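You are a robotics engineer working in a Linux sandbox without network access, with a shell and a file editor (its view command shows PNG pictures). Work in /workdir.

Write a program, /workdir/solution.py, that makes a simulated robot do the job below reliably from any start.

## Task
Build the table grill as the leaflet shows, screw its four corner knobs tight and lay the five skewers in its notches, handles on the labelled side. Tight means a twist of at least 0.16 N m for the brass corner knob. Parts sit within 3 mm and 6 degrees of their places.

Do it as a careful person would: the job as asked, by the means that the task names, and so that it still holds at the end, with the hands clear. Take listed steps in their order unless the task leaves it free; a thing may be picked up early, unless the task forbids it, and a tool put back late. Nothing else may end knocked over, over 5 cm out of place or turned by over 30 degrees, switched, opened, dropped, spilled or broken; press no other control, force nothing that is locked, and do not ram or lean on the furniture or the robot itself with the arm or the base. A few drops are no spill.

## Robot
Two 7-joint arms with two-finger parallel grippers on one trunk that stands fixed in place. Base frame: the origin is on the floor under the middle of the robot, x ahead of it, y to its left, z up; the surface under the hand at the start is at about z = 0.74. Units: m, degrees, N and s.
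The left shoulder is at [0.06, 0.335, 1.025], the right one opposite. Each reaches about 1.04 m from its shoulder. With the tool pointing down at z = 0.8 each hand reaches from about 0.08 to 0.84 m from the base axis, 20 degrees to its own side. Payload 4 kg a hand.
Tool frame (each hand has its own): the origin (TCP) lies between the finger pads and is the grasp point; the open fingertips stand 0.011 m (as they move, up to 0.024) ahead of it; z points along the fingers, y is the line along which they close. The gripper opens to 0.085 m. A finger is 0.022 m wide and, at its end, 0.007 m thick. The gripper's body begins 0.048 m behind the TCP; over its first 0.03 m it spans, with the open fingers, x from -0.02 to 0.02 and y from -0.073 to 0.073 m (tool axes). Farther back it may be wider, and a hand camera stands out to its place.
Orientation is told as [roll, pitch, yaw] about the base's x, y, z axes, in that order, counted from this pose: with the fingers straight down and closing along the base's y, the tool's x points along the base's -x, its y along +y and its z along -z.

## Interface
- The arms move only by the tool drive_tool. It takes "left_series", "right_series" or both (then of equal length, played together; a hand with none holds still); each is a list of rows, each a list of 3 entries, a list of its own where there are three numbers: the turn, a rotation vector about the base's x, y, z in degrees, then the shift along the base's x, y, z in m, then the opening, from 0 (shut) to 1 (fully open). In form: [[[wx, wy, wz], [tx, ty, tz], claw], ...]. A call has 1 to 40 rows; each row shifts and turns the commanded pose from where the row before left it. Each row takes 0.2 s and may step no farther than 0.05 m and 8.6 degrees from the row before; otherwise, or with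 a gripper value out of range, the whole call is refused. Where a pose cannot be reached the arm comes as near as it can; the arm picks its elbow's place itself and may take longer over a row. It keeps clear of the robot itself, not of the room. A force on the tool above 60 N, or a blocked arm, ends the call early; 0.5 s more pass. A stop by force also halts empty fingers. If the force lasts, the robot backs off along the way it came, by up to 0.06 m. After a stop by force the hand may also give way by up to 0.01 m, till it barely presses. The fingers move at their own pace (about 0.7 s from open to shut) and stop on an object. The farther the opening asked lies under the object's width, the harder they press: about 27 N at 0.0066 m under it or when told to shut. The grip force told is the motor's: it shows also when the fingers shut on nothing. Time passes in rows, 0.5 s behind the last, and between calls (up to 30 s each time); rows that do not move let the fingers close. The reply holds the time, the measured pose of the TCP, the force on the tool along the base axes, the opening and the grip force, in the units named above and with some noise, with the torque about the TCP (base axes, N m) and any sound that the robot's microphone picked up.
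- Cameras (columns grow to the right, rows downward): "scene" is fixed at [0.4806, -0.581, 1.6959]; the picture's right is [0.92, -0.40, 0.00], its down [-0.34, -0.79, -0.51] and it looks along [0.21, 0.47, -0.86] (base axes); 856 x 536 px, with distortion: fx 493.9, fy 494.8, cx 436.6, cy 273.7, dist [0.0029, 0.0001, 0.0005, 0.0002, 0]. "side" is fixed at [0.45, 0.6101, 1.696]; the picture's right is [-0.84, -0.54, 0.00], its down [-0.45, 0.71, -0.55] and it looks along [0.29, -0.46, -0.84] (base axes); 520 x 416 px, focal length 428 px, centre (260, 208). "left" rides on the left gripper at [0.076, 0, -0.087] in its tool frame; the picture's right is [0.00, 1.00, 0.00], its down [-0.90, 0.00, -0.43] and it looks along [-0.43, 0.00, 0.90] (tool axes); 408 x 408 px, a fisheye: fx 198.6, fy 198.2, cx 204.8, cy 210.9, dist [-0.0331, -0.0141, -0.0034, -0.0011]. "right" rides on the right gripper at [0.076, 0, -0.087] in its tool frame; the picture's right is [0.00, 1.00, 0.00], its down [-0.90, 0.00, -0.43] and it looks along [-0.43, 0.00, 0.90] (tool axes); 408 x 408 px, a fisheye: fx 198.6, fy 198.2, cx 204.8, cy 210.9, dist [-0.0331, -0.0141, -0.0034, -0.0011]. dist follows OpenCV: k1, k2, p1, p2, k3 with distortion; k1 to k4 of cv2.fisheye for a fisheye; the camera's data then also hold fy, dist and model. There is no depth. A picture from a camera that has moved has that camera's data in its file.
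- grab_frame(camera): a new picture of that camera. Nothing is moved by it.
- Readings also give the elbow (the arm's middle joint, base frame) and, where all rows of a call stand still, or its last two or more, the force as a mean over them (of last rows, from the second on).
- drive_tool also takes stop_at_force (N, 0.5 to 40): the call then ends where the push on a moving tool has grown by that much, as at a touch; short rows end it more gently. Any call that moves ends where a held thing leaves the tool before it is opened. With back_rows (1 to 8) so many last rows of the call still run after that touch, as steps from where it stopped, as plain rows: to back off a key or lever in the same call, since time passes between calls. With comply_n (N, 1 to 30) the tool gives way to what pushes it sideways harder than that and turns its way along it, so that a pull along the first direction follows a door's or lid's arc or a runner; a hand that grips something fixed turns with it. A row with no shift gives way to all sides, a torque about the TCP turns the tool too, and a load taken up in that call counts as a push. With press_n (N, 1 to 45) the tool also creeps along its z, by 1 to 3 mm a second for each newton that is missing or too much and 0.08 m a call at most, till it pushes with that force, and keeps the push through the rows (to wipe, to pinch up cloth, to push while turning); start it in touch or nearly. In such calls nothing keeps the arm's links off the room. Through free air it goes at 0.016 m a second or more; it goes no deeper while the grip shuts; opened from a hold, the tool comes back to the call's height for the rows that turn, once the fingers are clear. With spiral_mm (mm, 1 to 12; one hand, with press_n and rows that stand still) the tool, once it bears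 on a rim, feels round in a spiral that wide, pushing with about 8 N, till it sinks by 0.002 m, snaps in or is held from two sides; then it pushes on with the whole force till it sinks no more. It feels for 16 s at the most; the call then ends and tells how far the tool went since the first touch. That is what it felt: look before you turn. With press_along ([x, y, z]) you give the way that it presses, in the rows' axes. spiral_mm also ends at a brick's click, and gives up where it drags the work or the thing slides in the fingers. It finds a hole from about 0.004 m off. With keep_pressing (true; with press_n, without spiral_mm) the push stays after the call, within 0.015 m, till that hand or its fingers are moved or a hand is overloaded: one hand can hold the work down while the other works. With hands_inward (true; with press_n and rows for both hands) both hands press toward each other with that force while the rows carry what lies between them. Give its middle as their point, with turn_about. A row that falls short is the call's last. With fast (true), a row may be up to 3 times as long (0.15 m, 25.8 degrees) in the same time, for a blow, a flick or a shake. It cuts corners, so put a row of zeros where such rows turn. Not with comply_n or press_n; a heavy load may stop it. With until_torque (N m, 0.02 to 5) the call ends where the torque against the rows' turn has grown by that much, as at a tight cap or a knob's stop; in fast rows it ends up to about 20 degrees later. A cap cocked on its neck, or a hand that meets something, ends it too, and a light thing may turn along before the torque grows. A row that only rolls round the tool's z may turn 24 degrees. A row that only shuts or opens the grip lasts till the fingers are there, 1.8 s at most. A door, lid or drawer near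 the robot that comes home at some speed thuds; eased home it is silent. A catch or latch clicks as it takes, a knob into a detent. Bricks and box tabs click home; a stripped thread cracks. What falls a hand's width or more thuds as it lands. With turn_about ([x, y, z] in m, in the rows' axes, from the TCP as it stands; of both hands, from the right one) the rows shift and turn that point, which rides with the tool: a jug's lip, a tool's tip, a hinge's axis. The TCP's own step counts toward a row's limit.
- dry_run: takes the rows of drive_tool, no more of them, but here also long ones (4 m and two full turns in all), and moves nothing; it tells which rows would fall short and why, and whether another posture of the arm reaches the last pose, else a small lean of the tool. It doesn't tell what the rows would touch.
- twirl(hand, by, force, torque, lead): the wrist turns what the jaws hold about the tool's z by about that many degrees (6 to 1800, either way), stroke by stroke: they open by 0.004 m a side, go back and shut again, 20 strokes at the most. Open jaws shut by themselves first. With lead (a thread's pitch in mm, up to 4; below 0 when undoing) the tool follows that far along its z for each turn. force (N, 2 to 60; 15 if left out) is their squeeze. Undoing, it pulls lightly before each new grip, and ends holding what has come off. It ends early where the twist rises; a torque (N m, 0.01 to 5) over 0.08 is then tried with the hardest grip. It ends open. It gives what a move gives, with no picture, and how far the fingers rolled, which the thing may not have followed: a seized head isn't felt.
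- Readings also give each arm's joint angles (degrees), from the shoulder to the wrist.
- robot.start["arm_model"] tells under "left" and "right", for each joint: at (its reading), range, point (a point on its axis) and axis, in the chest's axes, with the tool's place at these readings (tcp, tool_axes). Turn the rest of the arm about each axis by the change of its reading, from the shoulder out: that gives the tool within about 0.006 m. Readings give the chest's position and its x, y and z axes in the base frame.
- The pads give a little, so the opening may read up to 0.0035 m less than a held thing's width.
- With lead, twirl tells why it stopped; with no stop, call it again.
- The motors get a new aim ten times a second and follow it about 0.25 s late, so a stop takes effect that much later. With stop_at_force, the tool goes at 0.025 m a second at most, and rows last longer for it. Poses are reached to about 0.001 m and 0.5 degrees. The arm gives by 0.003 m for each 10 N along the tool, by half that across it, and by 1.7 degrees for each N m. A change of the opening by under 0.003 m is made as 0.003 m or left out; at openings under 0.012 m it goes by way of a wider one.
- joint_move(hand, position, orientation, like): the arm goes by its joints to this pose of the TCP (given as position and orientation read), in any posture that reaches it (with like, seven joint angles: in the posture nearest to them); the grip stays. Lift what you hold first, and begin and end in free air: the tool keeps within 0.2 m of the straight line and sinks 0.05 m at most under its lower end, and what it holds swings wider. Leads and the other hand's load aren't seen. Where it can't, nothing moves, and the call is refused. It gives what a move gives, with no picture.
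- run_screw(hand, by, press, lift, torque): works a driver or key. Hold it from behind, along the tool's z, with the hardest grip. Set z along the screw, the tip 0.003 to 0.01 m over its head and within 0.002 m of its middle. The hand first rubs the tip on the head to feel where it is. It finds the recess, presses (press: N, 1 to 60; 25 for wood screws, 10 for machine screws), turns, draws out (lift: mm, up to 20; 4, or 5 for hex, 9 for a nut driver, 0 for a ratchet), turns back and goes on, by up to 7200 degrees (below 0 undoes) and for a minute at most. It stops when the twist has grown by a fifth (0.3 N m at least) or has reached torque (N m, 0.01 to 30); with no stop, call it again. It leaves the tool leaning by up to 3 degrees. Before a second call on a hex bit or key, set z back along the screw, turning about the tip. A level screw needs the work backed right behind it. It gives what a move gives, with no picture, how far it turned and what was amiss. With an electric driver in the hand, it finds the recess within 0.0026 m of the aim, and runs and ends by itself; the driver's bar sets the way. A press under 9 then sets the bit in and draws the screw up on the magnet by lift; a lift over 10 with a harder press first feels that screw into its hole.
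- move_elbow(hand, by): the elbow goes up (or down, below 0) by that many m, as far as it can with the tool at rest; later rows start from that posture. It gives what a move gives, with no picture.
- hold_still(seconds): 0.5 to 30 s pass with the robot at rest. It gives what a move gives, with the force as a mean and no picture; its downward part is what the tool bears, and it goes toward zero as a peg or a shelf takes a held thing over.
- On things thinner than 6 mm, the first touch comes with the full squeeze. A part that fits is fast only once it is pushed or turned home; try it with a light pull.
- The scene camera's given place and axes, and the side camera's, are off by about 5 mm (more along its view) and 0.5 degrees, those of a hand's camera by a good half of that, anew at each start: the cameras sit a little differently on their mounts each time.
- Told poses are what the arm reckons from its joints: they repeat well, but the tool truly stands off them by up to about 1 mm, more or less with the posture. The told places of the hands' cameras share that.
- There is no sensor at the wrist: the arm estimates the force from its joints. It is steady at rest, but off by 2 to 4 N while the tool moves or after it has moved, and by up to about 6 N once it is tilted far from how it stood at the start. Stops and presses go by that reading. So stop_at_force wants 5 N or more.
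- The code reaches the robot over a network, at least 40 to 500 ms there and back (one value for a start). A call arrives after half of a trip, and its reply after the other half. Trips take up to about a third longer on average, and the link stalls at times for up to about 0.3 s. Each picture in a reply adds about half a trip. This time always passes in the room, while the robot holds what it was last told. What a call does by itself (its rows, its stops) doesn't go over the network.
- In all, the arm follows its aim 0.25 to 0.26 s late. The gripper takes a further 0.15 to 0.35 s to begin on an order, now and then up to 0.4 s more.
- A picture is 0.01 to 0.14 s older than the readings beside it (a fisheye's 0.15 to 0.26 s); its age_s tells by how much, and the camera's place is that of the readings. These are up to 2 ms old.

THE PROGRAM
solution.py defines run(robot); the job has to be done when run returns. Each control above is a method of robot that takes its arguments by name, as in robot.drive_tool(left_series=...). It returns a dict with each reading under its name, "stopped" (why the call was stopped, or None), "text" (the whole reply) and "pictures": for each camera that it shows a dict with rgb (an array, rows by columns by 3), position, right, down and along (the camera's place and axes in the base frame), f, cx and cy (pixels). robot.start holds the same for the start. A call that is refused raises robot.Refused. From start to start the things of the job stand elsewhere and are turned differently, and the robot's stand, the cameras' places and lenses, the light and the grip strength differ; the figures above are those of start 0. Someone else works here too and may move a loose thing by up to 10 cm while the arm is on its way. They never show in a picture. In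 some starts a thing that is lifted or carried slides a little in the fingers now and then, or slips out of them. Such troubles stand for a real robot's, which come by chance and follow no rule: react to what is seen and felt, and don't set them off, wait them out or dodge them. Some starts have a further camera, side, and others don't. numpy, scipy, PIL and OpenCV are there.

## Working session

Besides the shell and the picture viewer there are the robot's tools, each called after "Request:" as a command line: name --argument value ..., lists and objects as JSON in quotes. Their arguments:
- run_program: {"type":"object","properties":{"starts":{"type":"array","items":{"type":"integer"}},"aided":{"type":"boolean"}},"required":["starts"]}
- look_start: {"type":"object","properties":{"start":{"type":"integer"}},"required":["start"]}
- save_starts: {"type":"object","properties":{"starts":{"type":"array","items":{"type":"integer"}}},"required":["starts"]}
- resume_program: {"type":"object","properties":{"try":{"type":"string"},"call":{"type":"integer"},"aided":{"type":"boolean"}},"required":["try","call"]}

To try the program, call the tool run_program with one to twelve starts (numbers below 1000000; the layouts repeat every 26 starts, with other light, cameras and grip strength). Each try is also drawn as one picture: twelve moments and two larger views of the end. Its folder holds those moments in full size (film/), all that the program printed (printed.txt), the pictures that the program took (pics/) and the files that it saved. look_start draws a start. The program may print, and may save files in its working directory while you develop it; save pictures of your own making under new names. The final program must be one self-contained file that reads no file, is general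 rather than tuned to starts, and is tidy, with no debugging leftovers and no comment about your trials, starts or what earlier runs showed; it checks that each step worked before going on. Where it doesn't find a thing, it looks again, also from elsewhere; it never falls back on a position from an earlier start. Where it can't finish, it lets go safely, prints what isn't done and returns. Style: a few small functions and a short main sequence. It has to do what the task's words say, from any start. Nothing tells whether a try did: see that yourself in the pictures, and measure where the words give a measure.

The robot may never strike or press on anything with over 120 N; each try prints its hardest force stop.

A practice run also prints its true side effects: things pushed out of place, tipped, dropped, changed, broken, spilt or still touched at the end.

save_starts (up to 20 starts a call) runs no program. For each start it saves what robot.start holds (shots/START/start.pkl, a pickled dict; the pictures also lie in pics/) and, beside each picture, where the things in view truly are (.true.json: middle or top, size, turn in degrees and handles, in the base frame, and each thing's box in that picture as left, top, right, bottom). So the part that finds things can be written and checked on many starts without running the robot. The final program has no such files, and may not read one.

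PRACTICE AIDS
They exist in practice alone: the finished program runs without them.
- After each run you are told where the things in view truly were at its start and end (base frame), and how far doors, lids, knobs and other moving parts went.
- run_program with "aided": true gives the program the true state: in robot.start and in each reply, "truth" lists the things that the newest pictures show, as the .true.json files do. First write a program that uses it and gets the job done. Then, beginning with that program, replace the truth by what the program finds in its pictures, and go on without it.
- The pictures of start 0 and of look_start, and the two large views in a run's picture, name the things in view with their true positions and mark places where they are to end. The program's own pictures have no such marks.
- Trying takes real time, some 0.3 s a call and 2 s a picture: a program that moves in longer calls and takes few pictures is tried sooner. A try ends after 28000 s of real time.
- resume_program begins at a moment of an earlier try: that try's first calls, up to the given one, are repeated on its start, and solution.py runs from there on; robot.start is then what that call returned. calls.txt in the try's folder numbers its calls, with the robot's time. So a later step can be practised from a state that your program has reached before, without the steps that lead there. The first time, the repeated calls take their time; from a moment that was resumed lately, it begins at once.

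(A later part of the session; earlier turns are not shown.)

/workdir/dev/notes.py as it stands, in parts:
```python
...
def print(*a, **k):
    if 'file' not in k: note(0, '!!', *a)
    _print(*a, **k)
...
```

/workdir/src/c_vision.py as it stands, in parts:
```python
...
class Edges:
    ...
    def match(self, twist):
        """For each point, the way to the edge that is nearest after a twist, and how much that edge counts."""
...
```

Request:
run_program --starts '[1,6,15,20,24,13]' --aided true

```text
start 1: the program ran to its end; ended at 1760 s after 968 calls; force stops 0; side effects: none; picture: runs/022_start1/film.png
truly, at the start (base frame, m): notched grill wall middle [0.67, 0.195, 0.778], turned 0.0 degrees; grill end wall middle [0.541, 0.065, 0.778], turned -90.0 degrees; cast charcoal grate middle [0.591, 0.38, 0.754], turned -10.0 degrees; notched grill wall middle [0.67, 0.247, 0.778], turned 0.0 degrees; grill end wall middle [0.525, -0.186, 0.747], turned 86.0 degrees; cast charcoal grate middle [0.751, 0.37, 0.754], turned -163.0 degrees; dark-handled skewer middle [0.7, -0.227, 0.76], turned -90.0 degrees; dark-handled skewer middle [0.7, -0.271, 0.76], turned -90.0 degrees; dark-handled skewer middle [0.7, -0.315, 0.76], turned -90.0 degrees; dark-handled skewer middle [0.7, -0.359, 0.76], turned -90.0 degrees; dark-handled skewer middle [0.763, -0.48, 0.745], turned 128.0 degrees; brass corner knob middle [0.586, -0.106, 0.752], turned -139.0 degrees; brass corner knob middle [0.581, -0.166, 0.752], turned -54.0 degrees; brass corner knob middle [0.515, -0.343, 0.752], turned 164.0 degrees; brass corner knob middle [0.565, -0.49, 0.752], turned 97.0 degrees; table grill pan middle [0.705, -0.015, 0.801], turned -90.0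 degrees
truly, at the end (base frame, m): notched grill wall middle [0.761, -0.025, 0.815], turned 86.0 degrees; grill end wall middle [0.686, -0.163, 0.815], turned -4.0 degrees; cast charcoal grate middle [0.7, 0.04, 0.788], turned 86.0 degrees; notched grill wall middle [0.631, -0.015, 0.815], turned -94.0 degrees; grill end wall middle [0.707, 0.124, 0.815], turned 176.0 degrees; cast charcoal grate middle [0.691, -0.08, 0.788], turned -94.0 degrees; dark-handled skewer middle [0.7, -0.227, 0.76], turned -90.0 degrees; dark-handled skewer middle [0.7, -0.271, 0.76], turned -90.0 degrees; dark-handled skewer middle [0.7, -0.315, 0.76], turned -90.0 degrees; dark-handled skewer middle [0.7, -0.359, 0.76], turned -90.0 degrees; dark-handled skewer middle [0.763, -0.48, 0.745], turned 128.0 degrees; brass corner knob middle [0.77, 0.105, 0.862], turned -160.0 degrees; brass corner knob middle [0.605, 0.044, 0.752], turned 143.0 degrees; brass corner knob middle [0.751, -0.154, 0.862], turned -78.0 degrees; brass corner knob middle [0.641, 0.115, 0.862], turned -101.0 degrees
While fitting long wall 2: the long wall did not go in.
While fitting long wall 2: the long wall has slipped from the hand.
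While fitting knob 2: the knob has slipped from the hand.
While fitting knob 2: no way to move the knob.
While tightening knob 2: the knob is not where it was.
While tightening knob 2: the knob is not where it was.
While fitting knob 4: no way to move the knob.
While fitting knob 4: no way to move the knob.
While fitting knob 4: no way to move the knob.
While fitting knob 4: no way to move the knob.
While fitting knob 4: no way to move the knob.
While fitting knob 4: no way to move the knob.
While fitting knob 4: no way to move the knob.
While fitting knob 4: no way to move the knob.
While fitting knob 4: no way to move the knob.
While fitting knob 4: no way to move the knob.
While fitting knob 4: no way to move the knob.
While fitting knob 4: no way to move the knob.
Not done: fitting knob 4, tightening knob 4, fitting skewer 1, fitting skewer 2, fitting skewer 3, fitting skewer 4, fitting skewer 5, the last look.

start 6: the program ran to its end; ended at 1455 s after 753 calls; force stops 0; side effects: none; picture: runs/022_start6/film.png
truly, at the start (base frame, m): notched grill wall middle [0.67, 0.195, 0.778], turned 0.0 degrees; grill end wall middle [0.541, 0.065, 0.778], turned -90.0 degrees; cast charcoal grate middle [0.647, 0.358, 0.754], turned 15.0 degrees; notched grill wall middle [0.67, 0.247, 0.778], turned 0.0 degrees; grill end wall middle [0.549, -0.117, 0.751], turned -89.0 degrees; cast charcoal grate middle [0.923, 0.339, 0.754], turned 160.0 degrees; dark-handled skewer middle [0.828, -0.07, 0.745], turned 174.0 degrees; dark-handled skewer middle [0.676, -0.447, 0.745], turned -91.0 degrees; dark-handled skewer middle [0.7, -0.315, 0.76], turned -90.0 degrees; dark-handled skewer middle [0.7, -0.359, 0.76], turned -90.0 degrees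; dark-handled skewer middle [0.7, -0.403, 0.76], turned -90.0 degrees; brass corner knob middle [0.517, -0.312, 0.752], turned -109.0 degrees; brass corner knob middle [0.546, -0.373, 0.752], turned 139.0 degrees; brass corner knob middle [0.652, -0.509, 0.752], turned -42.0 degrees; brass corner knob middle [0.535, -0.245, 0.752], turned 51.0 degrees; table grill pan middle [0.705, -0.015, 0.801], turned -90.0 degrees
truly, at the end (base frame, m): notched grill wall middle [0.712, -0.016, 0.815], turned 86.0 degrees; grill end wall middle [0.638, -0.156, 0.815], turned -4.0 degrees; cast charcoal grate middle [0.643, -0.073, 0.788], turned 86.0 degrees; notched grill wall middle [0.582, -0.007, 0.815], turned -94.0 degrees; grill end wall middle [0.656, 0.131, 0.815], turned 176.0 degrees; cast charcoal grate middle [0.65, 0.048, 0.788], turned 86.0 degrees; dark-handled skewer middle [0.828, -0.07, 0.745], turned 174.0 degrees; dark-handled skewer middle [0.676, -0.447, 0.745], turned -91.0 degrees; dark-handled skewer middle [0.7, -0.315, 0.76], turned -90.0 degrees; dark-handled skewer middle [0.7, -0.359, 0.76], turned -90.0 degrees; dark-handled skewer middle [0.7, -0.403, 0.76], turned -90.0 degrees; brass corner knob middle [0.703, -0.146, 0.864], turned 105.0 degrees; brass corner knob middle [0.546, -0.373, 0.752], turned 139.0 degrees; brass corner knob middle [0.652, -0.509, 0.752], turned -42.0 degrees; brass corner knob middle [0.72, 0.113, 0.862], turned 153.0 degrees
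ng knob 2: the right arm stopped short: stopped in row 8 (right hand): the arm was blocked; the commanded pose is now the measured one.
While fitting knob 2: the right arm stopped short: stopped in row 8 (right hand): the arm was blocked; the commanded pose is now the measured one.
While fitting knob 2: the right arm stopped short: stopped in row 8 (right hand): the arm was blocked; the commanded pose is now the measured one.
While fitting knob 2: the right arm stopped short: stopped in row 8 (right hand): the arm was blocked; the commanded pose is now the measured one.
While fitting knob 2: the right arm stopped short: stopped in row 8 (right hand): the arm was blocked; the commanded pose is now the measured one.
While fitting knob 2: the right arm stopped short: stopped in row 8 (right hand): the arm was blocked; the commanded pose is now the measured one.
While fitting knob 2: the right arm stopped short: stopped in row 8 (right hand): the arm was blocked; the commanded pose is now the measured one.
While fitting knob 2: the right arm stopped short: stopped in row 8 (right hand): the arm was blocked; the commanded pose is now the measured one.
While fitting knob 2: the right arm stopped short: stopped in row 8 (right hand): the arm was blocked; the commanded pose is now the measured one.
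While fitting knob 2: the right arm stopped short: stopped in row 8 (right hand): the arm was blocked; the commanded pose is now the measured one.
While fitting knob 2: the knob has slipped from the hand.
While fitting knob 2: the knob has slipped from the hand.
While fitting knob 2: the knob has slipped from the hand.
While fitting knob 2: the right arm stopped short: stopped in row 9 (right hand): the arm was blocked; the commanded pose is now the measured one.
While fitting knob 2: the right arm stopped short: stopped in row 9 (right hand): the arm was blocked; the commanded pose is now the measured one.
While fitting knob 2: the right arm stopped short: stopped in row 11 (right hand): the arm was blocked; the commanded pose is now the measured one.
While fitting knob 2: the right arm stopped short: stopped in row 8 (right hand): the arm was blocked; the commanded pose is now the measured one.
While fitting knob 2: the knob has slipped from the hand.
Not done: fitting knob 2, tightening knob 2, fitting knob 3, tightening knob 3, fitting knob 4, tightening knob 4, fitting skewer 1, fitting skewer 2, fitting skewer 3, fitting skewer 4, fitting skewer 5, the last look.

start 15: the program ran to its end; ended at 3286 s after 1733 calls; force stops 0; side effects: mg skewer0 on the floor; picture: runs/022_start15/film.png
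truly, at the start (base frame, m): notched grill wall middle [0.67, 0.345, 0.778], turned 0.0 degrees; grill end wall middle [0.531, 0.251, 0.761], turned -16.0 degrees; cast charcoal grate middle [0.608, 0.607, 0.754], turned -95.0 degrees; notched grill wall middle [0.67, 0.397, 0.778], turned 0.0 degrees; grill end wall middle [0.559, 0.109, 0.751], turned 94.0 degrees; cast charcoal grate middle [0.859, 0.561, 0.754], turned -116.0 degrees; dark-handled skewer middle [0.821, 0.112, 0.745], turned -11.0 degrees; dark-handled skewer middle [0.7, -0.121, 0.76], turned -90.0 degrees; dark-handled skewer middle [0.7, -0.165, 0.76], turned -90.0 degrees; dark-handled skewer middle [0.7, -0.209, 0.76], turned -90.0 degrees; dark-handled skewer middle [0.7, -0.253, 0.76], turned -90.0 degrees; brass corner knob middle [0.53, -0.31, 0.752], turned 39.0 degrees; brass corner knob middle [0.611, -0.311, 0.752], turned 114.0 degrees; brass corner knob middle [0.531, -0.017, 0.752], turned -170.0 degrees; brass corner knob middle [0.699, -0.343, 0.752], turned 148.0 degrees; table grill pan middle [0.705, 0.135, 0.801], turned -90.0 degrees
truly, at the end (base frame, m): notched grill wall middle [0.64, 0.142, 0.815], turned -89.0 degrees; grill end wall middle [0.701, 0.287, 0.815], turned -179.0 degrees; cast charcoal grate middle [0.707, 0.083, 0.788], turned -89.0 degrees; notched grill wall middle [0.77, 0.146, 0.815], turned -88.0 degrees; grill end wall middle [0.708, -0.001, 0.815], turned 1.0 degrees; cast charcoal grate middle [0.704, 0.204, 0.788], turned -88.0 degrees; dark-handled skewer middle [0.274, 0.025, 0.039], turned -87.0 degrees; dark-handled skewer middle [0.686, 0.232, 0.842], turned 178.0 degrees; dark-handled skewer middle [0.681, 0.187, 0.842], turned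 178.0 degrees; dark-handled skewer middle [0.686, 0.143, 0.842], turned -88.0 degrees; dark-handled skewer middle [0.685, 0.099, 0.842], turned -89.0 degrees; brass corner knob middle [0.636, 0.272, 0.862], turned -172.0 degrees; brass corner knob middle [0.773, 0.015, 0.862], turned -136.0 degrees; brass corner knob middle [0.766, 0.275, 0.862], turned -55.0 degrees; brass corner knob middle [0.643, 0.012, 0.862], turned -65.0 degrees
While fitting end wall 1: the end wall did not go in.
While fitting skewer 1: the skewer has slipped from the hand.
While fitting skewer 2: the skewer has slipped from the hand.
While fitting skewer 5: the skewer has slipped from the hand.
While fitting skewer 5: the skewer is not where it was.
While fitting skewer 5: no way to move the skewer.
While fitting skewer 5: no way to move the skewer.
While fitting skewer 5: no way to move the skewer.
While fitting skewer 5: no way to move the skewer.
While fitting skewer 5: no way to move the skewer.
While fitting skewer 5: no way to move the skewer.
While fitting skewer 5: no way to move the skewer.
While fitting skewer 5: no way to move the skewer.
Not done: fitting skewer 5, the last look.

start 20: the program ran to its end; ended at 1630 s after 819 calls; force stops 0; side effects: none; picture: runs/022_start20/film.png
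truly, at the start (base frame, m): notched grill wall middle [0.67, 0.195, 0.778], turned 0.0 degrees; grill end wall middle [0.498, 0.019, 0.747], turned -84.0 degrees; cast charcoal grate middle [0.616, 0.38, 0.754], turned -141.0 degrees; notched grill wall middle [0.67, 0.247, 0.778], turned 0.0 degrees; grill end wall middle [0.571, -0.169, 0.748], turned -90.0 degrees; cast charcoal grate middle [0.814, 0.398, 0.754], turned -93.0 degrees; dark-handled skewer middle [0.774, -0.471, 0.745], turned 75.0 degrees; dark-handled skewer middle [0.829, -0.084, 0.745], turned -165.0 degrees; dark-handled skewer middle [0.7, -0.315, 0.76], turned -90.0 degrees; dark-handled skewer middle [0.7, -0.359, 0.76], turned -90.0 degrees; dark-handled skewer middle [0.7, -0.403, 0.76], turned -90.0 degrees; brass corner knob middle [0.616, 0.15, 0.752], turned -174.0 degrees; brass corner knob middle [0.516, -0.165, 0.752], turned 125.0 degrees; brass corner knob middle [0.598, 0.008, 0.752], turned 24.0 degrees; brass corner knob middle [0.542, -0.486, 0.752], turned -73.0 degrees; table grill pan middle [0.705, -0.015, 0.801], turned -90.0 degrees
truly, at the end (base frame, m): notched grill wall middle [0.769, -0.016, 0.815], turned 90.0 degrees; grill end wall middle [0.705, -0.159, 0.815], turned 0.0 degrees; cast charcoal grate middle [0.705, -0.077, 0.788], turned 90.0 degrees; notched grill wall middle [0.639, -0.016, 0.815], turned -90.0 degrees; grill end wall middle [0.706, 0.129, 0.815], turned 180.0 degrees; cast charcoal grate middle [0.706, 0.045, 0.788], turned -90.0 degrees; dark-handled skewer middle [0.774, -0.471, 0.745], turned 75.0 degrees; dark-handled skewer middle [0.829, -0.084, 0.745], turned -165.0 degrees; dark-handled skewer middle [0.7, -0.315, 0.76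], turned -90.0 degrees; dark-handled skewer middle [0.7, -0.359, 0.76], turned -90.0 degrees; dark-handled skewer middle [0.7, -0.403, 0.76], turned -90.0 degrees; brass corner knob middle [0.757, -0.25, 0.755], turned 137.0 degrees; brass corner knob middle [0.77, -0.146, 0.862], turned -135.0 degrees; brass corner knob middle [0.77, 0.114, 0.862], turned -7.0 degrees; brass corner knob middle [0.64, 0.115, 0.862], turned 100.0 degrees
While fitting knob 3: the knob has slipped from the hand.
While fitting knob 4: the knob is not where it was.
While fitting knob 4: no way to move the knob.
While fitting knob 4: no way to move the knob.
While fitting knob 4: no way to move the knob.
While fitting knob 4: no way to move the knob.
While fitting knob 4: no way to move the knob.
While fitting knob 4: no way to move the knob.
While fitting knob 4: no way to move the knob.
While fitting knob 4: no way to move the knob.
While fitting knob 4: no way to move the knob.
While fitting knob 4: no way to move the knob.
While fitting knob 4: no way to move the knob.
Not done: fitting knob 4, tightening knob 4, fitting skewer 1, fitting skewer 2, fitting skewer 3, fitting skewer 4, fitting skewer 5, the last look.

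start 24: the program ran to its end; ended at 778 s after 417 calls; force stops 0; side effects: none; picture: runs/022_start24/film.png
truly, at the start (base frame, m): notched grill wall middle [0.72, 0.195, 0.778], turned 0.0 degrees; grill end wall middle [0.537, 0.042, 0.747], turned -104.0 degrees; cast charcoal grate middle [0.648, 0.372, 0.754], turned -74.0 degrees; notched grill wall middle [0.72, 0.247, 0.778], turned 0.0 degrees; grill end wall middle [0.654, -0.037, 0.747], turned 93.0 degrees; cast charcoal grate middle [0.837, 0.346, 0.754], turned -175.0 degrees; dark-handled skewer middle [0.75, -0.227, 0.76], turned -90.0 degrees; dark-handled skewer middle [0.701, -0.176, 0.745], turned -88.0 degrees; dark-handled skewer middle [0.75, -0.315, 0.76], turned -90.0 degrees; dark-handled skewer middle [0.75, -0.359, 0.76], turned -90.0 degrees; dark-handled skewer middle [0.749, -0.501, 0.745], turned -51.0 degrees; brass corner knob middle [0.58, -0.27, 0.752], turned -95.0 degrees; brass corner knob middle [0.548, -0.075, 0.752], turned 55.0 degrees; brass corner knob middle [0.589, -0.374, 0.752], turned 135.0 degrees; brass corner knob middle [0.59, -0.427, 0.752], turned -136.0 degrees; table grill pan middle [0.755, -0.015, 0.801], turned -90.0 degrees
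truly, at the end (base frame, m): notched grill wall middle [0.815, -0.022, 0.815], turned 89.0 degrees; grill end wall middle [0.748, -0.164, 0.815], turned -1.0 degrees; cast charcoal grate middle [0.75, -0.082, 0.788], turned -91.0 degrees; notched grill wall middle [0.685, -0.018, 0.815], turned -91.0 degrees; grill end wall middle [0.577, -0.544, 0.747], turned -95.0 degrees; cast charcoal grate middle [0.752, 0.04, 0.788], turned 89.0 degrees; dark-handled skewer middle [0.75, -0.227, 0.76], turned -90.0 degrees; dark-handled skewer middle [0.701, -0.176, 0.745], turned -88.0 degrees; dark-handled skewer middle [0.75, -0.315, 0.76], turned -90.0 degrees; dark-handled skewer middle [0.75, -0.359, 0.76], turned -90.0 degrees; dark-handled skewer middle [0.749, -0.501, 0.745], turned -51.0 degrees; brass corner knob middle [0.58, -0.27, 0.752], turned -95.0 degrees; brass corner knob middle [0.548, -0.075, 0.752], turned 55.0 degrees; brass corner knob middle [0.589, -0.374, 0.752], turned 135.0 degrees; brass corner knob middle [0.59, -0.427, 0.752], turned -136.0 degrees
While fitting end wall 2: joint_move was refused: it found no way there; nothing moved.
While fitting end wall 2: the right arm stopped short: out of reach.
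While fitting end wall 2: the right arm stopped short: out of reach.
While fitting end wall 2: the right arm stopped short: out of reach.
While fitting end wall 2: the right arm stopped short: out of reach.
While fitting end wall 2: the right arm stopped short: out of reach.
While fitting end wall 2: the right arm stopped short: out of reach.
While fitting end wall 2: the right arm stopped short: out of reach.
While fitting end wall 2: the right arm stopped short: out of reach.
While fitting end wall 2: the right arm stopped short: out of reach.
While fitting end wall 2: the right arm stopped short: out of reach.
While fitting end wall 2: the right arm stopped short: out of reach.
While fitting end wall 2: the right arm stopped short: out of reach.
While fitting end wall 2: the right arm stopped short: out of reach.
While fitting end wall 2: the right arm stopped short: out of reach.
While fitting end wall 2: the right arm stopped short: out of reach.
While fitting end wall 2: the right arm stopped short: out of reach.
While fitting end wall 2: the right arm stopped short: out of reach.
While fitting end wall 2: the right arm stopped short: out of reach.
While fitting end wall 2: the right arm stopped short: out of reach.
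While fitting end wall 2: the right arm stopped short: out of reach.
While fitting end wall 2: the right arm stopped short: out of reach.
While fitting end wall 2: the right arm stopped short: out of reach.
Not done: fitting end wall 2, fitting knob 1, tightening knob 1, fitting knob 2, tightening knob 2, fitting knob 3, tightening knob 3, fitting knob 4, tightening knob 4, fitting skewer 1, fitting skewer 2, fitting skewer 3, fitting skewer 4, fitting skewer 5, the last look.

start 13: the program ran to its end; ended at 2471 s after 1077 calls; force stops 0; side effects: none; picture: runs/022_start13/film.png
truly, at the start (base frame, m): notched grill wall middle [0.67, 0.245, 0.778], turned 0.0 degrees; grill end wall middle [0.553, 0.2, 0.747], turned 4.0 degrees; cast charcoal grate middle [0.571, 0.443, 0.754], turned 84.0 degrees; notched grill wall middle [0.67, 0.297, 0.778], turned 0.0 degrees; grill end wall middle [0.541, -0.045, 0.778], turned -90.0 degrees; cast charcoal grate middle [0.878, 0.479, 0.754], turned 86.0 degrees; dark-handled skewer middle [0.754, -0.164, 0.759], turned -105.0 degrees; dark-handled skewer middle [0.748, -0.435, 0.745], turned -106.0 degrees; dark-handled skewer middle [0.7, -0.265, 0.76], turned -90.0 degrees; dark-handled skewer middle [0.7, -0.309, 0.76], turned -90.0 degrees; dark-handled skewer middle [0.7, -0.353, 0.76], turned -90.0 degrees; brass corner knob middle [0.542, -0.263, 0.752], turned 35.0 degrees; brass corner knob middle [0.554, 0.055, 0.752], turned 31.0 degrees; brass corner knob middle [0.506, -0.428, 0.752], turned 134.0 degrees; brass corner knob middle [0.495, -0.101, 0.752], turned -156.0 degrees; table grill pan middle [0.705, 0.035, 0.801], turned -90.0 degrees
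truly, at the end (base frame, m): notched grill wall middle [0.77, 0.035, 0.815], turned -90.0 degrees; grill end wall middle [0.704, 0.179, 0.815], turned 180.0 degrees; cast charcoal grate middle [0.704, -0.026, 0.788], turned 90.0 degrees; notched grill wall middle [0.64, 0.034, 0.815], turned -90.0 degrees; grill end wall middle [0.705, -0.109, 0.815], turned 0.0 degrees; cast charcoal grate middle [0.705, 0.096, 0.788], turned 90.0 degrees; dark-handled skewer middle [0.683, -0.053, 0.842], turned -90.0 degrees; dark-handled skewer middle [0.684, -0.01, 0.842], turned -90.0 degrees; dark-handled skewer middle [0.684, 0.122, 0.842], turned -90.0 degrees; dark-handled skewer middle [0.683, 0.078, 0.842], turned -90.0 degrees; dark-handled skewer middle [0.683, 0.035, 0.842], turned -90.0 degrees; brass corner knob middle [0.64, 0.165, 0.862], turned 160.0 degrees; brass corner knob middle [0.77, 0.165, 0.862], turned -55.0 degrees; brass corner knob middle [0.64, -0.095, 0.862], turned 74.0 degrees; brass corner knob middle [0.77, -0.095, 0.862], turned -83.0 degrees
The grill is built, its knobs are tight and the skewers lie in it.
```

```bash
cd /workdir && grep -v -E "travel|stroke|shut in|merits" runs/022_start1/log.txt | cut -c1-190 | awk '$1>=250' | head -150
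```

```text
 254 c 78 p39     pan 0.72 pan [704. -15. 801.] err [-0.6 -0.3 -0. ] yaw -0.1 tilt 0.0/0.0
 254 c 79 p39   slid [ 1.1  0.  -4.7 -0.3  3.7  0.1] 1.19
 254 c 79 p39   held long wall [770. -16. 906.] err [-0.4  0.6 -0.2] yaw 0.3 tilt 3.7/4.0
 254 c 79 p39   line up 0.097 [-3.2 -0.2 -6.1 -0.   3.7  0.3]
 258 c 79 p41     pan 0.68 pan [705. -16. 801.] err [-0.3 -0.6 -0. ] yaw -0.2 tilt 0.0/0.0
 258 c 80 p41   slid [0.3 0.4 0.5 0.3 0.  0.6] 1.19
 258 c 80 p41   held long wall [770. -16. 912.] err [ 0.1 -0.  -0.3] yaw -0.4 tilt 1.2/1.0
 258 c 80 p41   line up 0.097 [-0.1 -1.2 -0.3 -1.2 -0.1 -0.2]
 266 c 80 p43     pan 0.70 pan [705. -16. 801.] err [-0.1 -0.6 -0. ] yaw -0.2 tilt 0.0/0.0
 266 c 81 p43   slid [-0.2  0.3  0.3  0.3  0.1  0.7] 1.19
 266 c 81 p43   held long wall [770. -16. 890.] err [-0.3 -0.1 -0.4] yaw -0.4 tilt 0.2/1.0
 266 c 81 p43   line up 0.075 [-0.3  0.  -0.4 -0.2 -0.  -0.3]
 276 c 82 p45     pan 0.69 pan [704. -16. 801.] err [-0.5 -0.6 -0. ] yaw -0.1 tilt 0.0/0.0
 276 c 82 p45   slid [-0.6  0.2 -0.1 -0.3  0.6 -0.1] 1.13
 276 c 82 p45   held long wall [769. -16. 882.] err [-0.7 -0.  -0.1] yaw -0.1 tilt 1.2/1.0
 276 c 82 p45   feet [65.8 68. ] [-0.6  0.8  0.9  1.1  0.5  0. ] [-2.2, 1.5, -1.9]
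 294 c 83 p48     pan 0.74 pan [705. -16. 801.] err [-0.4 -0.8 -0. ] yaw -0.0 tilt 0.0/0.0
 294 c 85 p48   refined 1.10 1.11 long wall [770. -16. 816.] err [-0.5 -1.   0.6] yaw 0.0 tilt 0.3/0.0
 294 c 85 p48 misfit long wall 0.39
 294 c 86 p48 plan long wall left 0.4 True [670. 247. 778.] lean 11 slant 0 
 309 c 87 p50   refined 0.98 1.10 long wall [670. 246. 779.] err [ 0.2 -0.6  0.5] yaw 0.0 tilt 0.1/0.0
 309 c 87 p50 plan long wall left 0.4 True [670. 246. 779.] lean 11 slant 0 
 315 c 89 p51   refined 0.98 1.03 long wall [670. 246. 779.] err [ 0.2 -0.7  0.6] yaw -0.0 tilt 0.1/0.0
 321 c 89 p51   gap 0.0019 short [-0.   0.4  0.5  0.1 -0.1  0. ]
 334 c 89 p53     pan 0.64 pan [705. -16. 801.] err [-0.3 -0.5 -0. ] yaw 0.1 tilt 0.0/0.0
 334 c 90 p53   slid [  1.9  -0.1 -23.   -0.1   5.5   1.3] 1.21
 334 c 90 p53   held long wall [640. -13. 889.] err [-0.2  0.2  0.8] yaw -0.1 tilt 5.5/6.0
 334 c 90 p53   line up 0.097 [ -6.1   0.  -23.   -0.1   5.5   0.8]
 338 c 90 p55     pan 0.67 pan [705. -16. 801.] err [-0.4 -0.6 -0. ] yaw 0.1 tilt 0.0/0.0
 338 c 91 p55   slid [-0.4 -0.3 -0.5 -0.3  0.9  1.6] 1.21
 338 c 91 p55   held long wall [640. -15. 911.] err [ 0.1 -0.4  0.5] yaw -0.6 tilt 0.6/1.0
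 338 c 91 p55   line up 0.097 [-0.6  0.6 -0.5  0.   0.6  0.3]
 346 c 91 p57     pan 0.65 pan [704. -16. 801.] err [-0.6 -0.6 -0. ] yaw 0.1 tilt 0.0/0.0
 346 c 92 p57   slid [-0.2  0.2 -0.1 -0.5  0.7  1.7] 1.13
 346 c 92 p57   held long wall [640. -15. 889.] err [ 0.1 -0.2 -0.3] yaw 0.2 tilt 0.7/1.0
 346 c 92 p57   line up 0.075 [-1.   0.7 -1.3 -0.   0.7  0.1]
 350 c 92 p59     pan 0.65 pan [704. -16. 801.] err [-0.6 -0.5 -0. ] yaw 0.1 tilt 0.0/0.0
 350 c 93 p59   slid [-0.1  0.  -0.1 -0.5  0.6  1.7] 1.12
 350 c 93 p59   held long wall [640. -15. 889.] err [ 0.  -0.4 -0.6] yaw 0.2 tilt 0.9/1.0
 350 c 93 p59   line up 0.075 [-0.8  0.6 -0.6 -0.1  0.9  0. ]
 355 c 93 p61     pan 0.66 pan [705. -16. 801.] err [-0.4 -0.6 -0. ] yaw 0.1 tilt 0.0/0.0
 355 c 94 p61   slid [-0.5  0.4 -0.1 -0.3  1.3  2.3] 1.17
 355 c 94 p61   held long wall [639. -15. 890.] err [ 0.2 -0.7 -0.2] yaw -0.4 tilt 1.8/2.0
 355 c 94 p61   line up 0.075 [-2.  -0.7 -0.2 -0.6  1.7  0.6]
 364 c 94 p63     pan 0.64 pan [705. -16. 801.] err [-0.3 -0.5 -0. ] yaw 0.1 tilt 0.0/0.0
 364 c 95 p63   slid [-0.6  0.6 -0.2 -0.3  1.   2. ] 1.13
 364 c 95 p63   held long wall [639. -15. 882.] err [ 0.  -0.1 -0.2] yaw 0.2 tilt 0.9/1.0
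 364 c 95 p63   feet [64.8 68.8] [-1.1 -0.7  0.8 -0.   0.9  0.1] [-0.3, 0.1, -2.6]
 369 c 95 p65     pan 0.64 pan [705. -16. 801.] err [-0.5 -0.6 -0. ] yaw 0.2 tilt 0.0/0.0
 369 c 96 p65   slid [-0.4  0.7 -0.  -0.4  0.7  2.2] 1.14
 369 c 96 p65   held long wall [640. -16. 889.] err [ 0.1 -0.5  0.1] yaw -0.7 tilt 1.0/1.0
 369 c 96 p65   line up 0.075 [-0.9  0.4 -0.9 -0.2  1.   0.1]
 373 c 96 p67     pan 0.65 pan [704. -16. 801.] err [-0.6 -0.6 -0. ] yaw 0.2 tilt 0.0/0.0
 373 c 97 p67   slid [ 0.4  0.1 -0.4 -0.7  0.4  1.9] 1.12
 373 c 97 p67   held long wall [640. -15. 889.] err [-0.1 -0.7  0.2] yaw -0.3 tilt 0.5/1.0
 373 c 97 p67   line up 0.075 [-1.3  0.8 -0.8  0.4  0.3 -0.5]
 377 c 97 p69     pan 0.65 pan [704. -16. 801.] err [-0.7 -0.6 -0. ] yaw 0.2 tilt 0.0/0.0
 377 c 97 p69   slid [-0.4  0.4  0.1 -0.3  0.5  2.1] 1.15
 377 c 97 p69   held long wall [640. -16. 890.] err [ 0.4 -0.5  0. ] yaw 0.2 tilt 0.4/1.0
 377 c 97 p69   line up 0.075 [-0.4  1.   0.  -0.2  0.4  0. ]
 387 c 98 p71     pan 0.62 pan [705. -16. 801.] err [-0.3 -0.5 -0. ] yaw 0.0 tilt 0.0/0.0
 387 c 98 p71   slid [-0.3  0.1  0.1 -0.8  1.4  1.4] 1.09
 387 c 98 p71   held long wall [639. -14. 882.] err [-0.  -0.4  0.6] yaw -0.4 tilt 1.7/2.0
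 387 c 98 p71   feet [63.3 69.9] [-2.1 -0.4  0.6  0.7  1.5 -0.4] [1.3, 1.7, -3.1]
 391 c 99 p73     pan 0.64 pan [705. -16. 801.] err [-0.4 -0.5 -0. ] yaw 0.1 tilt 0.0/0.0
 391 c 99 p73   slid [-0.3 -0.1 -0.4 -0.7  0.9  1.5] 1.08
 391 c 99 p73   held long wall [640. -15. 890.] err [-0.4 -0.6  0.2] yaw 0.0 tilt 1.1/1.0
 391 c 99 p73   line up 0.075 [-1.7  0.1  0.2  0.1  1.1 -0.1]
 395 c100 p75     pan 0.65 pan [704. -16. 801.] err [-0.6 -0.6 -0. ] yaw 0.1 tilt 0.0/0.0
 395 c101 p75   slid [-0.5  0.2 -0.2 -0.8  0.3  1.6] 1.07
 395 c101 p75   held long wall [641. -16. 890.] err [-0.2  0.4  0.1] yaw -0.6 tilt 0.3/1.0
 395 c101 p75   line up 0.075 [-0.3  1.3  0.1 -0.2  0.2  0.3]
 400 c101 p77     pan 0.66 pan [705. -16. 801.] err [-0.3 -0.5 -0. ] yaw 0.1 tilt 0.0/0.0
 400 c101 p77   slid [ 0.4  0.4  0.1 -0.9  0.3  1.6] 1.11
 400 c101 p77   held long wall [639. -15. 890.] err [-0.1 -0.2 -0. ] yaw 0.1 tilt 0.2/0.0
 400 c101 p77   line up 0.075 [-0.5 -0.8 -0.  -0.1  0.1 -0. ]
 409 c102 p79     pan 0.64 pan [704. -16. 801.] err [-0.6 -0.5 -0. ] yaw 0.1 tilt 0.0/0.0
 409 c102 p79   slid [-0.7  0.1 -0.4 -0.8  1.7  1.4] 1.11
 409 c102 p79   held long wall [639. -15. 882.] err [ 0.4  0.1 -0.5] yaw -0.3 tilt 1.5/2.0
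 409 c102 p79   feet [63.5 69.6] [-1.6 -0.3  0.5 -0.3  1.4 -0.4] [0.7, 1.4, -4.3]
 409 c102 p79 !! While fitting long wall 2: the long wall did not go in.
 418 c103 p81     pan 0.66 pan [704. -15. 801.] err [-0.6 -0.4 -0. ] yaw 0.1 tilt 0.0/0.0
 418 c104 p81   slid [-0.7 -0.2 -0.1 -0.7  0.9  1.7] 1.21
 418 c104 p81   held long wall [639. -17. 912.] err [ 0.1 -0.7  0.7] yaw 0.2 tilt 0.5/1.0
 418 c104 p81   line up 0.097 [ 0.9 -0.5 -0.3 -0.3  0.5  0. ]
 423 c104 p81 !! While fitting long wall 2: the long wall has slipped from the hand.
 437 c105 p84     long wall 0.99
 437 c107 p84   found long wall [639. -14. 815.] err [0.3 0.2 0. ] yaw -0.1 tilt 0.3/0.0
 437 c107 p84 plan long wall right 0.2 True [639. -14. 815.] lean 11 slant 0 
 445 c107 p86     pan 0.79 pan [705. -15. 801.] err [-0.1 -0.4 -0. ] yaw 0.0 tilt 0.0/0.0
 445 c109 p86   refined 0.95 0.94 long wall [639. -13. 822.] err [0.2 1.4 7.2] yaw -0.0 tilt 0.5/0.0
 445 c109 p86 misfit long wall 3.27
 445 c109 p86 plan long wall right 0.2 True [639. -13. 822.] lean 11 slant 0 
 450 c111 p87   refined 1.02 1.22 long wall [639. -13. 824.] err [0.3 1.2 8.9] yaw -0.1 tilt 0.6/0.0
 459 c111 p87   gap 0.0019 short [-1.1 -0.2 -0.3 -0.1  0.1  0. ]
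 471 c112 p89     pan 0.64 pan [705. -16. 801.] err [-0.4 -0.7 -0. ] yaw -0.2 tilt 0.0/0.0
 471 c113 p89   slid [ 2.4  0.5 -9.2 -0.1  0.4 -0. ] 1.14
 471 c113 p89   held long wall [639. -16. 903.] err [-0.4  0.2 -0.5] yaw 0.4 tilt 0.4/0.0
 471 c113 p89   line up 0.097 [-0.6  1.1 -9.5  0.1  0.4  0.6]
 475 c113 p91     pan 0.66 pan [704. -16. 801.] err [-1.  -0.8 -0. ] yaw -0.4 tilt 0.0/0.0
 475 c113 p91   slid [ 0.3  0.4  0.1 -0.2  0.  -0.1] 1.18
 475 c113 p91   held long wall [639. -15. 912.] err [-0.6  0.6 -1.2] yaw 0.3 tilt 0.1/0.0
 475 c113 p91   line up 0.097 [-0.  -0.4 -0.2  0.1  0.  -0.3]
 482 c114 p93     pan 0.65 pan [704. -16. 801.] err [-0.6 -0.7 -0. ] yaw -0.3 tilt 0.0/0.0
 482 c115 p93   slid [-0.4  0.4  0.1 -0.2  0.2 -0.1] 1.10
 482 c115 p93   held long wall [639. -16. 890.] err [ 0.1  0.4 -0.6] yaw -0.2 tilt 0.3/0.0
 482 c115 p93   line up 0.075 [-0.4  0.3  0.4  0.2  0.3  0.1]
 492 c115 p95     pan 0.69 pan [705. -16. 801.] err [-0.5 -0.5 -0. ] yaw -0.2 tilt 0.0/0.0
 492 c116 p95   slid [ 0.1  0.1  0.5 -0.2 -0.1 -0.1] 1.13
 492 c116 p95   held long wall [639. -15. 882.] err [ 0.3  0.5 -0.3] yaw -0.2 tilt 0.5/1.0
 492 c116 p95   feet [65.8 67.6] [ 0.5  0.1  0.7 -0.3  0.4  0. ] [-2.1, -2.2, 0.2]
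 510 c117 p98     pan 0.71 pan [705. -15. 801.] err [-0.2 -0.5 -0. ] yaw 0.0 tilt 0.0/0.0
 510 c118 p98   refined 1.10 0.88 long wall [640. -14. 815.] err [-0.4  0.8  0.1] yaw 0.0 tilt 0.3/0.0
 510 c118 p98 misfit long wall 0.15
 510 c119 p98 plan end wall right 0.9 True [554.  65. 778.] lean 15 slant 0 
 518 c121 p100   refined 1.14 1.14 end wall [540.  65. 778.] err [-0.9 -0.  -0.1] yaw -0.1 tilt 0.9/1.0
 518 c121 p100 plan end wall right 0.9 True [554.  65. 778.] lean 15 slant 0 
 524 c122 p101   refined 1.17 1.30 end wall [540.  65. 778.] err [-0.9 -0.  -0.1] yaw -0.0 tilt 0.9/1.0
 532 c122 p101   gap 0.0019 short [-0.   0.1  0.6  0.2  0.1  0. ]
 545 c122 p103     pan 0.70 pan [705. -16. 801.] err [-0.4 -0.9 -0. ] yaw -0.0 tilt 0.0/0.0
 545 c123 p103   slid [ 1.1  0.1 -4.3 -0.2 -0.5 -0.1] 1.33
 545 c123 p103   held end wall [ 706. -160.  907.] err [-0.4 -0.7  0.1] yaw 0.1 tilt 0.8/1.0
 545 c123 p103   line up 0.097 [ 1.5  0.4 -4.8  0.3 -0.7  0.1]
 549 c123 p105     pan 0.70 pan [705. -16. 801.] err [-0.3 -1.1 -0. ] yaw -0.1 tilt 0.0/0.0
 549 c123 p105   slid [-0.3  0.1 -0.2  0.  -0.1 -0.1] 1.33
 549 c123 p105   held end wall [ 705. -160.  913.] err [-0.4 -0.9  0.5] yaw -0.5 tilt 0.3/0.0
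 549 c123 p105   line up 0.097 [ 0.1  0.1  0.5 -0.3 -0.1 -0.5]
 556 c124 p107     pan 0.69 pan [705. -16. 801.] err [-0.3 -0.8 -0. ] yaw -0.1 tilt 0.0/0.0
 556 c124 p107   slid [ 0.2  0.1  0.2 -0.3  0.1  0. ] 1.37
 556 c124 p107   held end wall [ 705. -161.  890.] err [-0.4 -0.6  0.2] yaw 0.2 tilt 0.3/0.0
 556 c124 p107   line up 0.075 [ 0.1 -0.6  0.2  0.3 -0.1  0.3]
 566 c125 p109     pan 0.68 pan [705. -16. 801.] err [-0.4 -0.7 -0. ] yaw -0.0 tilt 0.0/0.0
 566 c125 p109   slid [-0.   0.2 -0.6 -0.3 -0.2  0. ] 1.34
 566 c125 p109   held end wall [ 705. -161.  882.] err [-0.2 -0.7  0.2] yaw 0.2 tilt 0.2/0.0
 566 c125 p109   feet [67.3 67.1] [ 0.2 -1.1  1.2 -0.1 -0.1  0.2] [-0.9, -0.3, 0.5]
 583 c126 p112     pan 0.69 pan [704. -16. 801.] err [-0.5 -0.8  0. ] yaw -0.1 tilt 0.0/0.0
 583 c128 p112   refined 1.11 0.71 end wall [ 704. -160.  815.] err [-1.1 -1.   0.1] yaw -0.1 tilt 0.4/1.0
 583 c128 p112 misfit end wall 0.13
 583 c129 p112 plan end wall left 2.0 True [ 517. -186.  759.] lean 15 slant 58 
 596 c130 p114   refined 1.27 1.28 end wall [ 525. -186.  747.] err [-0.2 -0.1  0.1] yaw 0.5 tilt 58.7/59.0
 596 c130 p114 plan end wall left 2.0 True [ 518. -186.  759.] lean 15 slant 58 
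 599 c131 p115   refined 1.30 1.37 end wall [ 525. -186.  747.] err [-0.1  0.1  0.2] yaw 0.5 tilt 58.8/59.0
 607 c131 p115   gap 0.0187 short [ 0.2  0.2  0.7  0.3 -0.1  0.1]
 622 c132 p117     pan 0.64 pan [705. -16. 801.] err [ 0.  -0.7 -0. ] yaw -0.1 tilt 0.0/0.0
 622 c133 p117   slid [ 2.1 -0.4 -9.7 -0.1 -0.6 -0.3] 1.24
 622 c133 p117   held end wall [706. 127. 902.] err [ 0.3 -0.6 -0. ] yaw -0.7 tilt 0.8/1.0
 622 c133 p117   line up 0.097 [ -1.4   0.9 -10.1  -0.1   0.8  -0.6]
 627 c133 p119     pan 0.67 pan [705. -16. 801.] err [ 0.1 -0.6  0. ] yaw -0.1 tilt 0.0/0.0
 627 c133 p119   slid [-0.5 -0.3  0.2 -0.1 -0.2 -0.2] 1.20
 627 c133 p119   held end wall [706. 128. 912.] err [ 0.7 -0.2 -0.3] yaw -0.0 tilt 0.4/1.0
```

```bash
cd /workdir && cat > dev/lg.py <<'EOF'
import sys,re
run=sys.argv[1]; t0=float(sys.argv[2]) if len(sys.argv)>2 else 0; t1=float(sys.argv[3]) if len(sys.argv)>3 else 1e9
last=None; n=0
def nums(s): return [float(x) for x in re.findall(r'-?\d+\.?\d*',s)]
for l in open(f'/workdir/runs/{run}/log.txt'):
    m=re.match(r'\s*(\d+) c\s*(\d+) (p\d+) (\s*)(.*)',l)
    if not m: continue
    t,c,p,ind,text=m.groups(); level=len(ind)//2
    if not t0<=float(t)<=t1: continue
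    show=level==0
    if text.startswith('misfit'): show=float(text.split()[-1])>0.6
    if text.startswith('slid'): v=nums(text); show=max(map(abs,v[:6]))>2.5 or v[6]<0.8
    if 'err [' in text:
        e=nums(text.split('err [')[1].split(']')[0]); show=max(map(abs,e))>(5 if text.startswith('found') else 2.2)
    if text.startswith('gap'): v=nums(text); show=max(map(abs,v[1:]))>1.6 or v[0]<0.001
    if text.startswith('knob height'): show=abs(nums(text)[0])>0.0015
    if text.startswith('elbow'): show=True
    if text.startswith('plan') and last and last.startswith('plan') and text.split()[:3]==last.split()[:3]: show=False
    if show:
        text=re.sub(r' +',' ',text)[:150]
        if text==last: n+=1; continue
        if n: print(f'   x{n+1}'); n=0
        print(t,p,text); last=text
EOF
python3 dev/lg.py 022_start1 627
```

```text
661 p126 plan knob left 1.8 True [ 586. -106. 751.] lean 16 slant 0 
699 p131 held knob [767. 114. 882.] err [-2.8 -0. 2.1] yaw 0.0 tilt 0.1/0.0
709 p133 knob height 0.006172422121547894
726 p136 tighten left 45 16
947 p136 turned 2182
948 p136 plan knob right 1.5 True [ 581. -166. 749.] lean 16 slant 0 
984 p139 !! While fitting knob 2: the knob has slipped from the hand.
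1022 p152 plan knob right 0.7 True [606. 44. 755.] lean 10 slant 0 
1049 p154 !! While fitting knob 2: no way to move the knob.
1049 p154 plan knob right 1.5 True [ 514. -343. 749.] lean 16 slant 0 
1097 p159 slid [ 1.2 -0.1 3.2 0. 0. 0. ] 0.79
1097 p159 held knob [ 766. -148. 886.] err [-2.6 -1.8 1.6] yaw 0.0 tilt 0.1/0.0
1101 p161 slid [ 0.3 0.1 0.3 -0. 0. -0. ] 0.78
1101 p161 held knob [ 770. -146. 883.] err [-2.5 -2.3 1.3] yaw 0.0 tilt 0.1/0.0
1116 p164 tighten right 45 16
1181 p164 !! While tightening knob 2: the knob is not where it was.
1192 p167 plan knob right 0.4 True [ 756. -151. 867.] lean 16 slant 0 
1208 p169 tighten right 60 16
1286 p169 !! While tightening knob 2: the knob is not where it was.
1298 p172 plan knob right 0.5 True [ 751. -155. 866.] lean 16 slant 0 
1311 p174 tighten right 45 10
1501 p174 turned 2286
1503 p174 plan knob right 1.2 True [ 565. -490. 750.] lean 16 slant 0 
1541 p179 slid [ 3.5 0.5 -0.1 -0. 0. -0. ] 0.89
1541 p179 held knob [641. 112. 882.] err [-1.9 -3. -2. ] yaw 0.0 tilt 0.2/1.0
1545 p181 held knob [640. 114. 883.] err [-1.5 -3.7 -1.6] yaw 0.0 tilt 0.2/1.0
1551 p181 knob height 0.003724644240658548
1556 p181 knob height -0.0021753557593413575
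1565 p184 tighten left 60 0
1750 p184 turned 2153
1751 p184 !! While fitting knob 4: no way to move the knob.
   x12
1760 p184 !! Not done: fitting knob 4, tightening knob 4, fitting skewer 1, fitting skewer 2, fitting skewer 3, fitting skewer 4, fitting skewer 5, the last loo
```

```bash
cd /workdir && python3 dev/lg.py 022_start13; python3 dev/lg.py 022_start20
```

```text
24 p4 elbow left [0.1921, 0.6512, 1.2629]
88 p18 stuck left None [0.6415, 0.0323, 0.9179] [-3.3, 26.8, 169.5] [175.3, -67.2, 93.3, 84.9, 93.4, 82.8, -71.5] [-0.7, -0.7, 1.2] time: 88.4 left_position:
90 p18 stuck left None [0.6419, 0.0331, 0.9177] [-3.4, 26.9, 170.0] [175.4, -67.1, 93.5, 84.7, 93.4, 82.9, -71.9] [-0.8, -1.5, 1.1] time: 89.5 left_position:
106 p20 found end wall [567. -46. 778.] err [26.1 -1.3 0.3] yaw 0.1 tilt 0.8/1.0
106 p20 plan skewer right 8.3 False [ 661. -139. 750.] lean 12 slant 0 [ 807. -501. 745.]
154 p23 refined 1.05 1.24 skewer [ 752. -164. 757.] err [-2.3 -0.3 -1.6] yaw -0.4 tilt 5.6/6.0
176 p23 plan grate left 1.8 True [570. 443. 745.] lean 20 slant 0 
302 p35 plan long wall left 5.4 True [669. 245. 779.] lean 44 slant 0 
482 p59 plan end wall right 0.4 True [553. -46. 778.] lean 15 slant 0 
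614 p74 elbow left [0.4081, 0.094, 1.0078]
625 p74 plan end wall left 1.7 True [795. 566. 759.] lean 15 slant 29 
641 p76 elbow left [0.4679, 0.2539, 1.095]
671 p79 slid [ 0.6 -0.3 -2.6 -0.5 0. -0.6] 1.18
715 p86 plan knob left 1.3 True [553. 55. 750.] lean 16 slant 0 
764 p91 slid [ 1.1 0.1 1.9 -0. 0. -0. ] 0.78
764 p91 held knob [768. 164. 885.] err [-2.5 0. 2. ] yaw 0.0 tilt 0.2/0.0
770 p93 held knob [770. 164. 884.] err [-2.3 -0.2 2.1] yaw 0.0 tilt 0.1/0.0
778 p93 knob height 0.007757870694996893
782 p93 knob height 0.002257870694996833
795 p96 tighten left 45 10
1067 p96 turned 2104
1069 p96 plan knob right 0.9 True [ 495. -101. 752.] lean 16 slant 0 
1115 p99 elbow left [0.104, -0.014, 1.2629]
1123 p101 slid [ 2.9 -0.2 0.8 0. 0. -0. ] 0.79
1123 p101 held knob [767. -97. 884.] err [-3.2 -1.3 2. ] yaw 0.0 tilt 0.1/0.0
1130 p103 slid [-0. 0.2 -0.1 -0. 0. -0. ] 0.79
1130 p103 held knob [768. -96. 883.] err [-3.8 -1.1 2.1] yaw 0.0 tilt 0.1/0.0
1139 p103 knob height 0.006712263535788354
1157 p106 tighten right 45 16
1449 p106 turned 2165
1450 p106 plan knob left 1.3 True [ 542. -264. 750.] lean 16 slant 0 
1503 p109 elbow right [0.4381, -0.4598, 1.156]
1539 p116 tighten left 60 0
1748 p116 turned 2156
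1749 p116 plan knob right 0.7 True [ 505. -429. 752.] lean 10 slant 0 
1753 p116 elbow left [0.2199, 0.2109, 1.3949]
1760 p118 plan knob right 0.6 True [ 506. -429. 753.] lean 10 slant 0 
1795 p121 slid [-0.4 -0.3 -1.2 0. 0. -0. ] 0.72
1816 p124 tighten right 60 0
2035 p124 turned 2181
2037 p124 plan skewer right 1.2 True [ 604. -266. 761.] lean 0 slant 0 
2095 p131 elbow right [0.453, -0.3921, 1.1629]
2099 p132 misfit skewer 0.72
2099 p132 plan skewer right 0.4 True [ 604. -310. 761.] lean 0 slant 0 
2163 p140 misfit skewer 1.22
2163 p140 plan skewer left 0.1 True [586. 77. 842.] lean 0 slant 0 
2177 p142 plan skewer right 0.2 True [ 603. -354. 761.] lean 0 slant 0 
2250 p152 misfit skewer 0.86
2250 p152 plan skewer right 1.1 True [ 656. -409. 749.] lean 0 slant 0 
2263 p153 elbow right [0.366, -0.108, 1.209]
2266 p154 plan skewer right 0.9 True [ 657. -409. 749.] lean 0 slant 0 
2404 p173 refined 0.78 0.67 skewer [682. 122. 843.] err [-2.3 -0.2 0.7] yaw -0.2 tilt 0.2/0.0
2404 p173 misfit skewer 0.82
2404 p173 misfit skewer 1.00
2440 p176 misfit skewer 1.07
2440 p176 plan skewer right 0.1 True [586. -54. 842.] lean 0 slant 0 
2471 p178 !! The grill is built, its knobs are tight and the skewers lie in it.
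42 p10 elbow right [0.443, -0.382, 1.1908]
52 p13 elbow right [0.1541, 0.0349, 1.213]
76 p20 plan grate left 0.9 True [617. 380. 747.] lean 20 slant 0 
209 p32 plan long wall right 4.5 True [670. 196. 777.] lean 44 slant 0 
376 p58 plan end wall right 2.0 True [504. 19. 759.] lean 15 slant 43 
528 p84 plan knob left 1.6 True [597. 9. 750.] lean 16 slant 0 
576 p89 slid [ 1. -0.5 -0.8 0. 0. 0. ] 0.72
582 p89 knob height 0.005581027424599316
596 p92 tighten left 45 16
855 p92 turned 2075
856 p92 plan knob right 1.0 True [ 516. -165. 752.] lean 16 slant 0 
904 p95 elbow left [0.0931, -0.0409, 1.221]
911 p97 slid [ 1.8 0.2 0.4 -0. 0. -0. ] 0.73
911 p97 held knob [ 769. -147. 883.] err [-2.7 -1.2 0.1] yaw 0.0 tilt 0.4/0.0
918 p97 knob height 0.004291415478866245
931 p100 tighten right 45 16
1194 p100 turned 2094
1195 p100 plan knob left 1.1 True [615. 150. 752.] lean 10 slant 0 
1235 p103 !! While fitting knob 3: the knob has slipped from the hand.
1244 p106 plan knob right 0.9 True [ 542. -485. 752.] lean 16 slant 0 
1297 p111 slid [ 3.7 0.5 -0.4 -0. 0. -0. ] 0.85
1297 p111 held knob [639. 111. 883.] err [-1.4 -2.7 -0.2] yaw 0.0 tilt 0.3/0.0
1301 p113 held knob [641. 115. 884.] err [-1.4 -2.4 -1.1] yaw 0.0 tilt 0.2/0.0
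1308 p113 knob height 0.005159355276608268
1321 p116 tighten left 60 0
1504 p116 turned 2144
1506 p116 plan knob right 5.1 True [600. 153. 751.] lean 40 slant 0 
1518 p118 plan knob left 0.9 True [601. 153. 754.] lean 16 slant 0 
1553 p121 slid [ 1.7 -0.6 -3.4 0. 0. -0. ] 0.53
1557 p123 slid [ 0.2 -0.3 -0.1 0. 0. 0. ] 0.53
1564 p123 knob height 0.004282987977095698
1581 p123 knob height 0.002482987977095674
1591 p126 gone knob -0.23 -0.14 [ 637. -151. 871.]
1591 p126 !! While fitting knob 4: the knob is not where it was.
1607 p129 plan knob right 13.3 False [ 757. -253. 755.] lean 90 slant 0 [ 603. -562. 752.]
1621 p131 !! While fitting knob 4: no way to move the knob.
   x11
1630 p131 !! Not done: fitting knob 4, tightening knob 4, fitting skewer 1, fitting skewer 2, fitting skewer 3, fitting skewer 4, fitting skewer 5, the last loo
```

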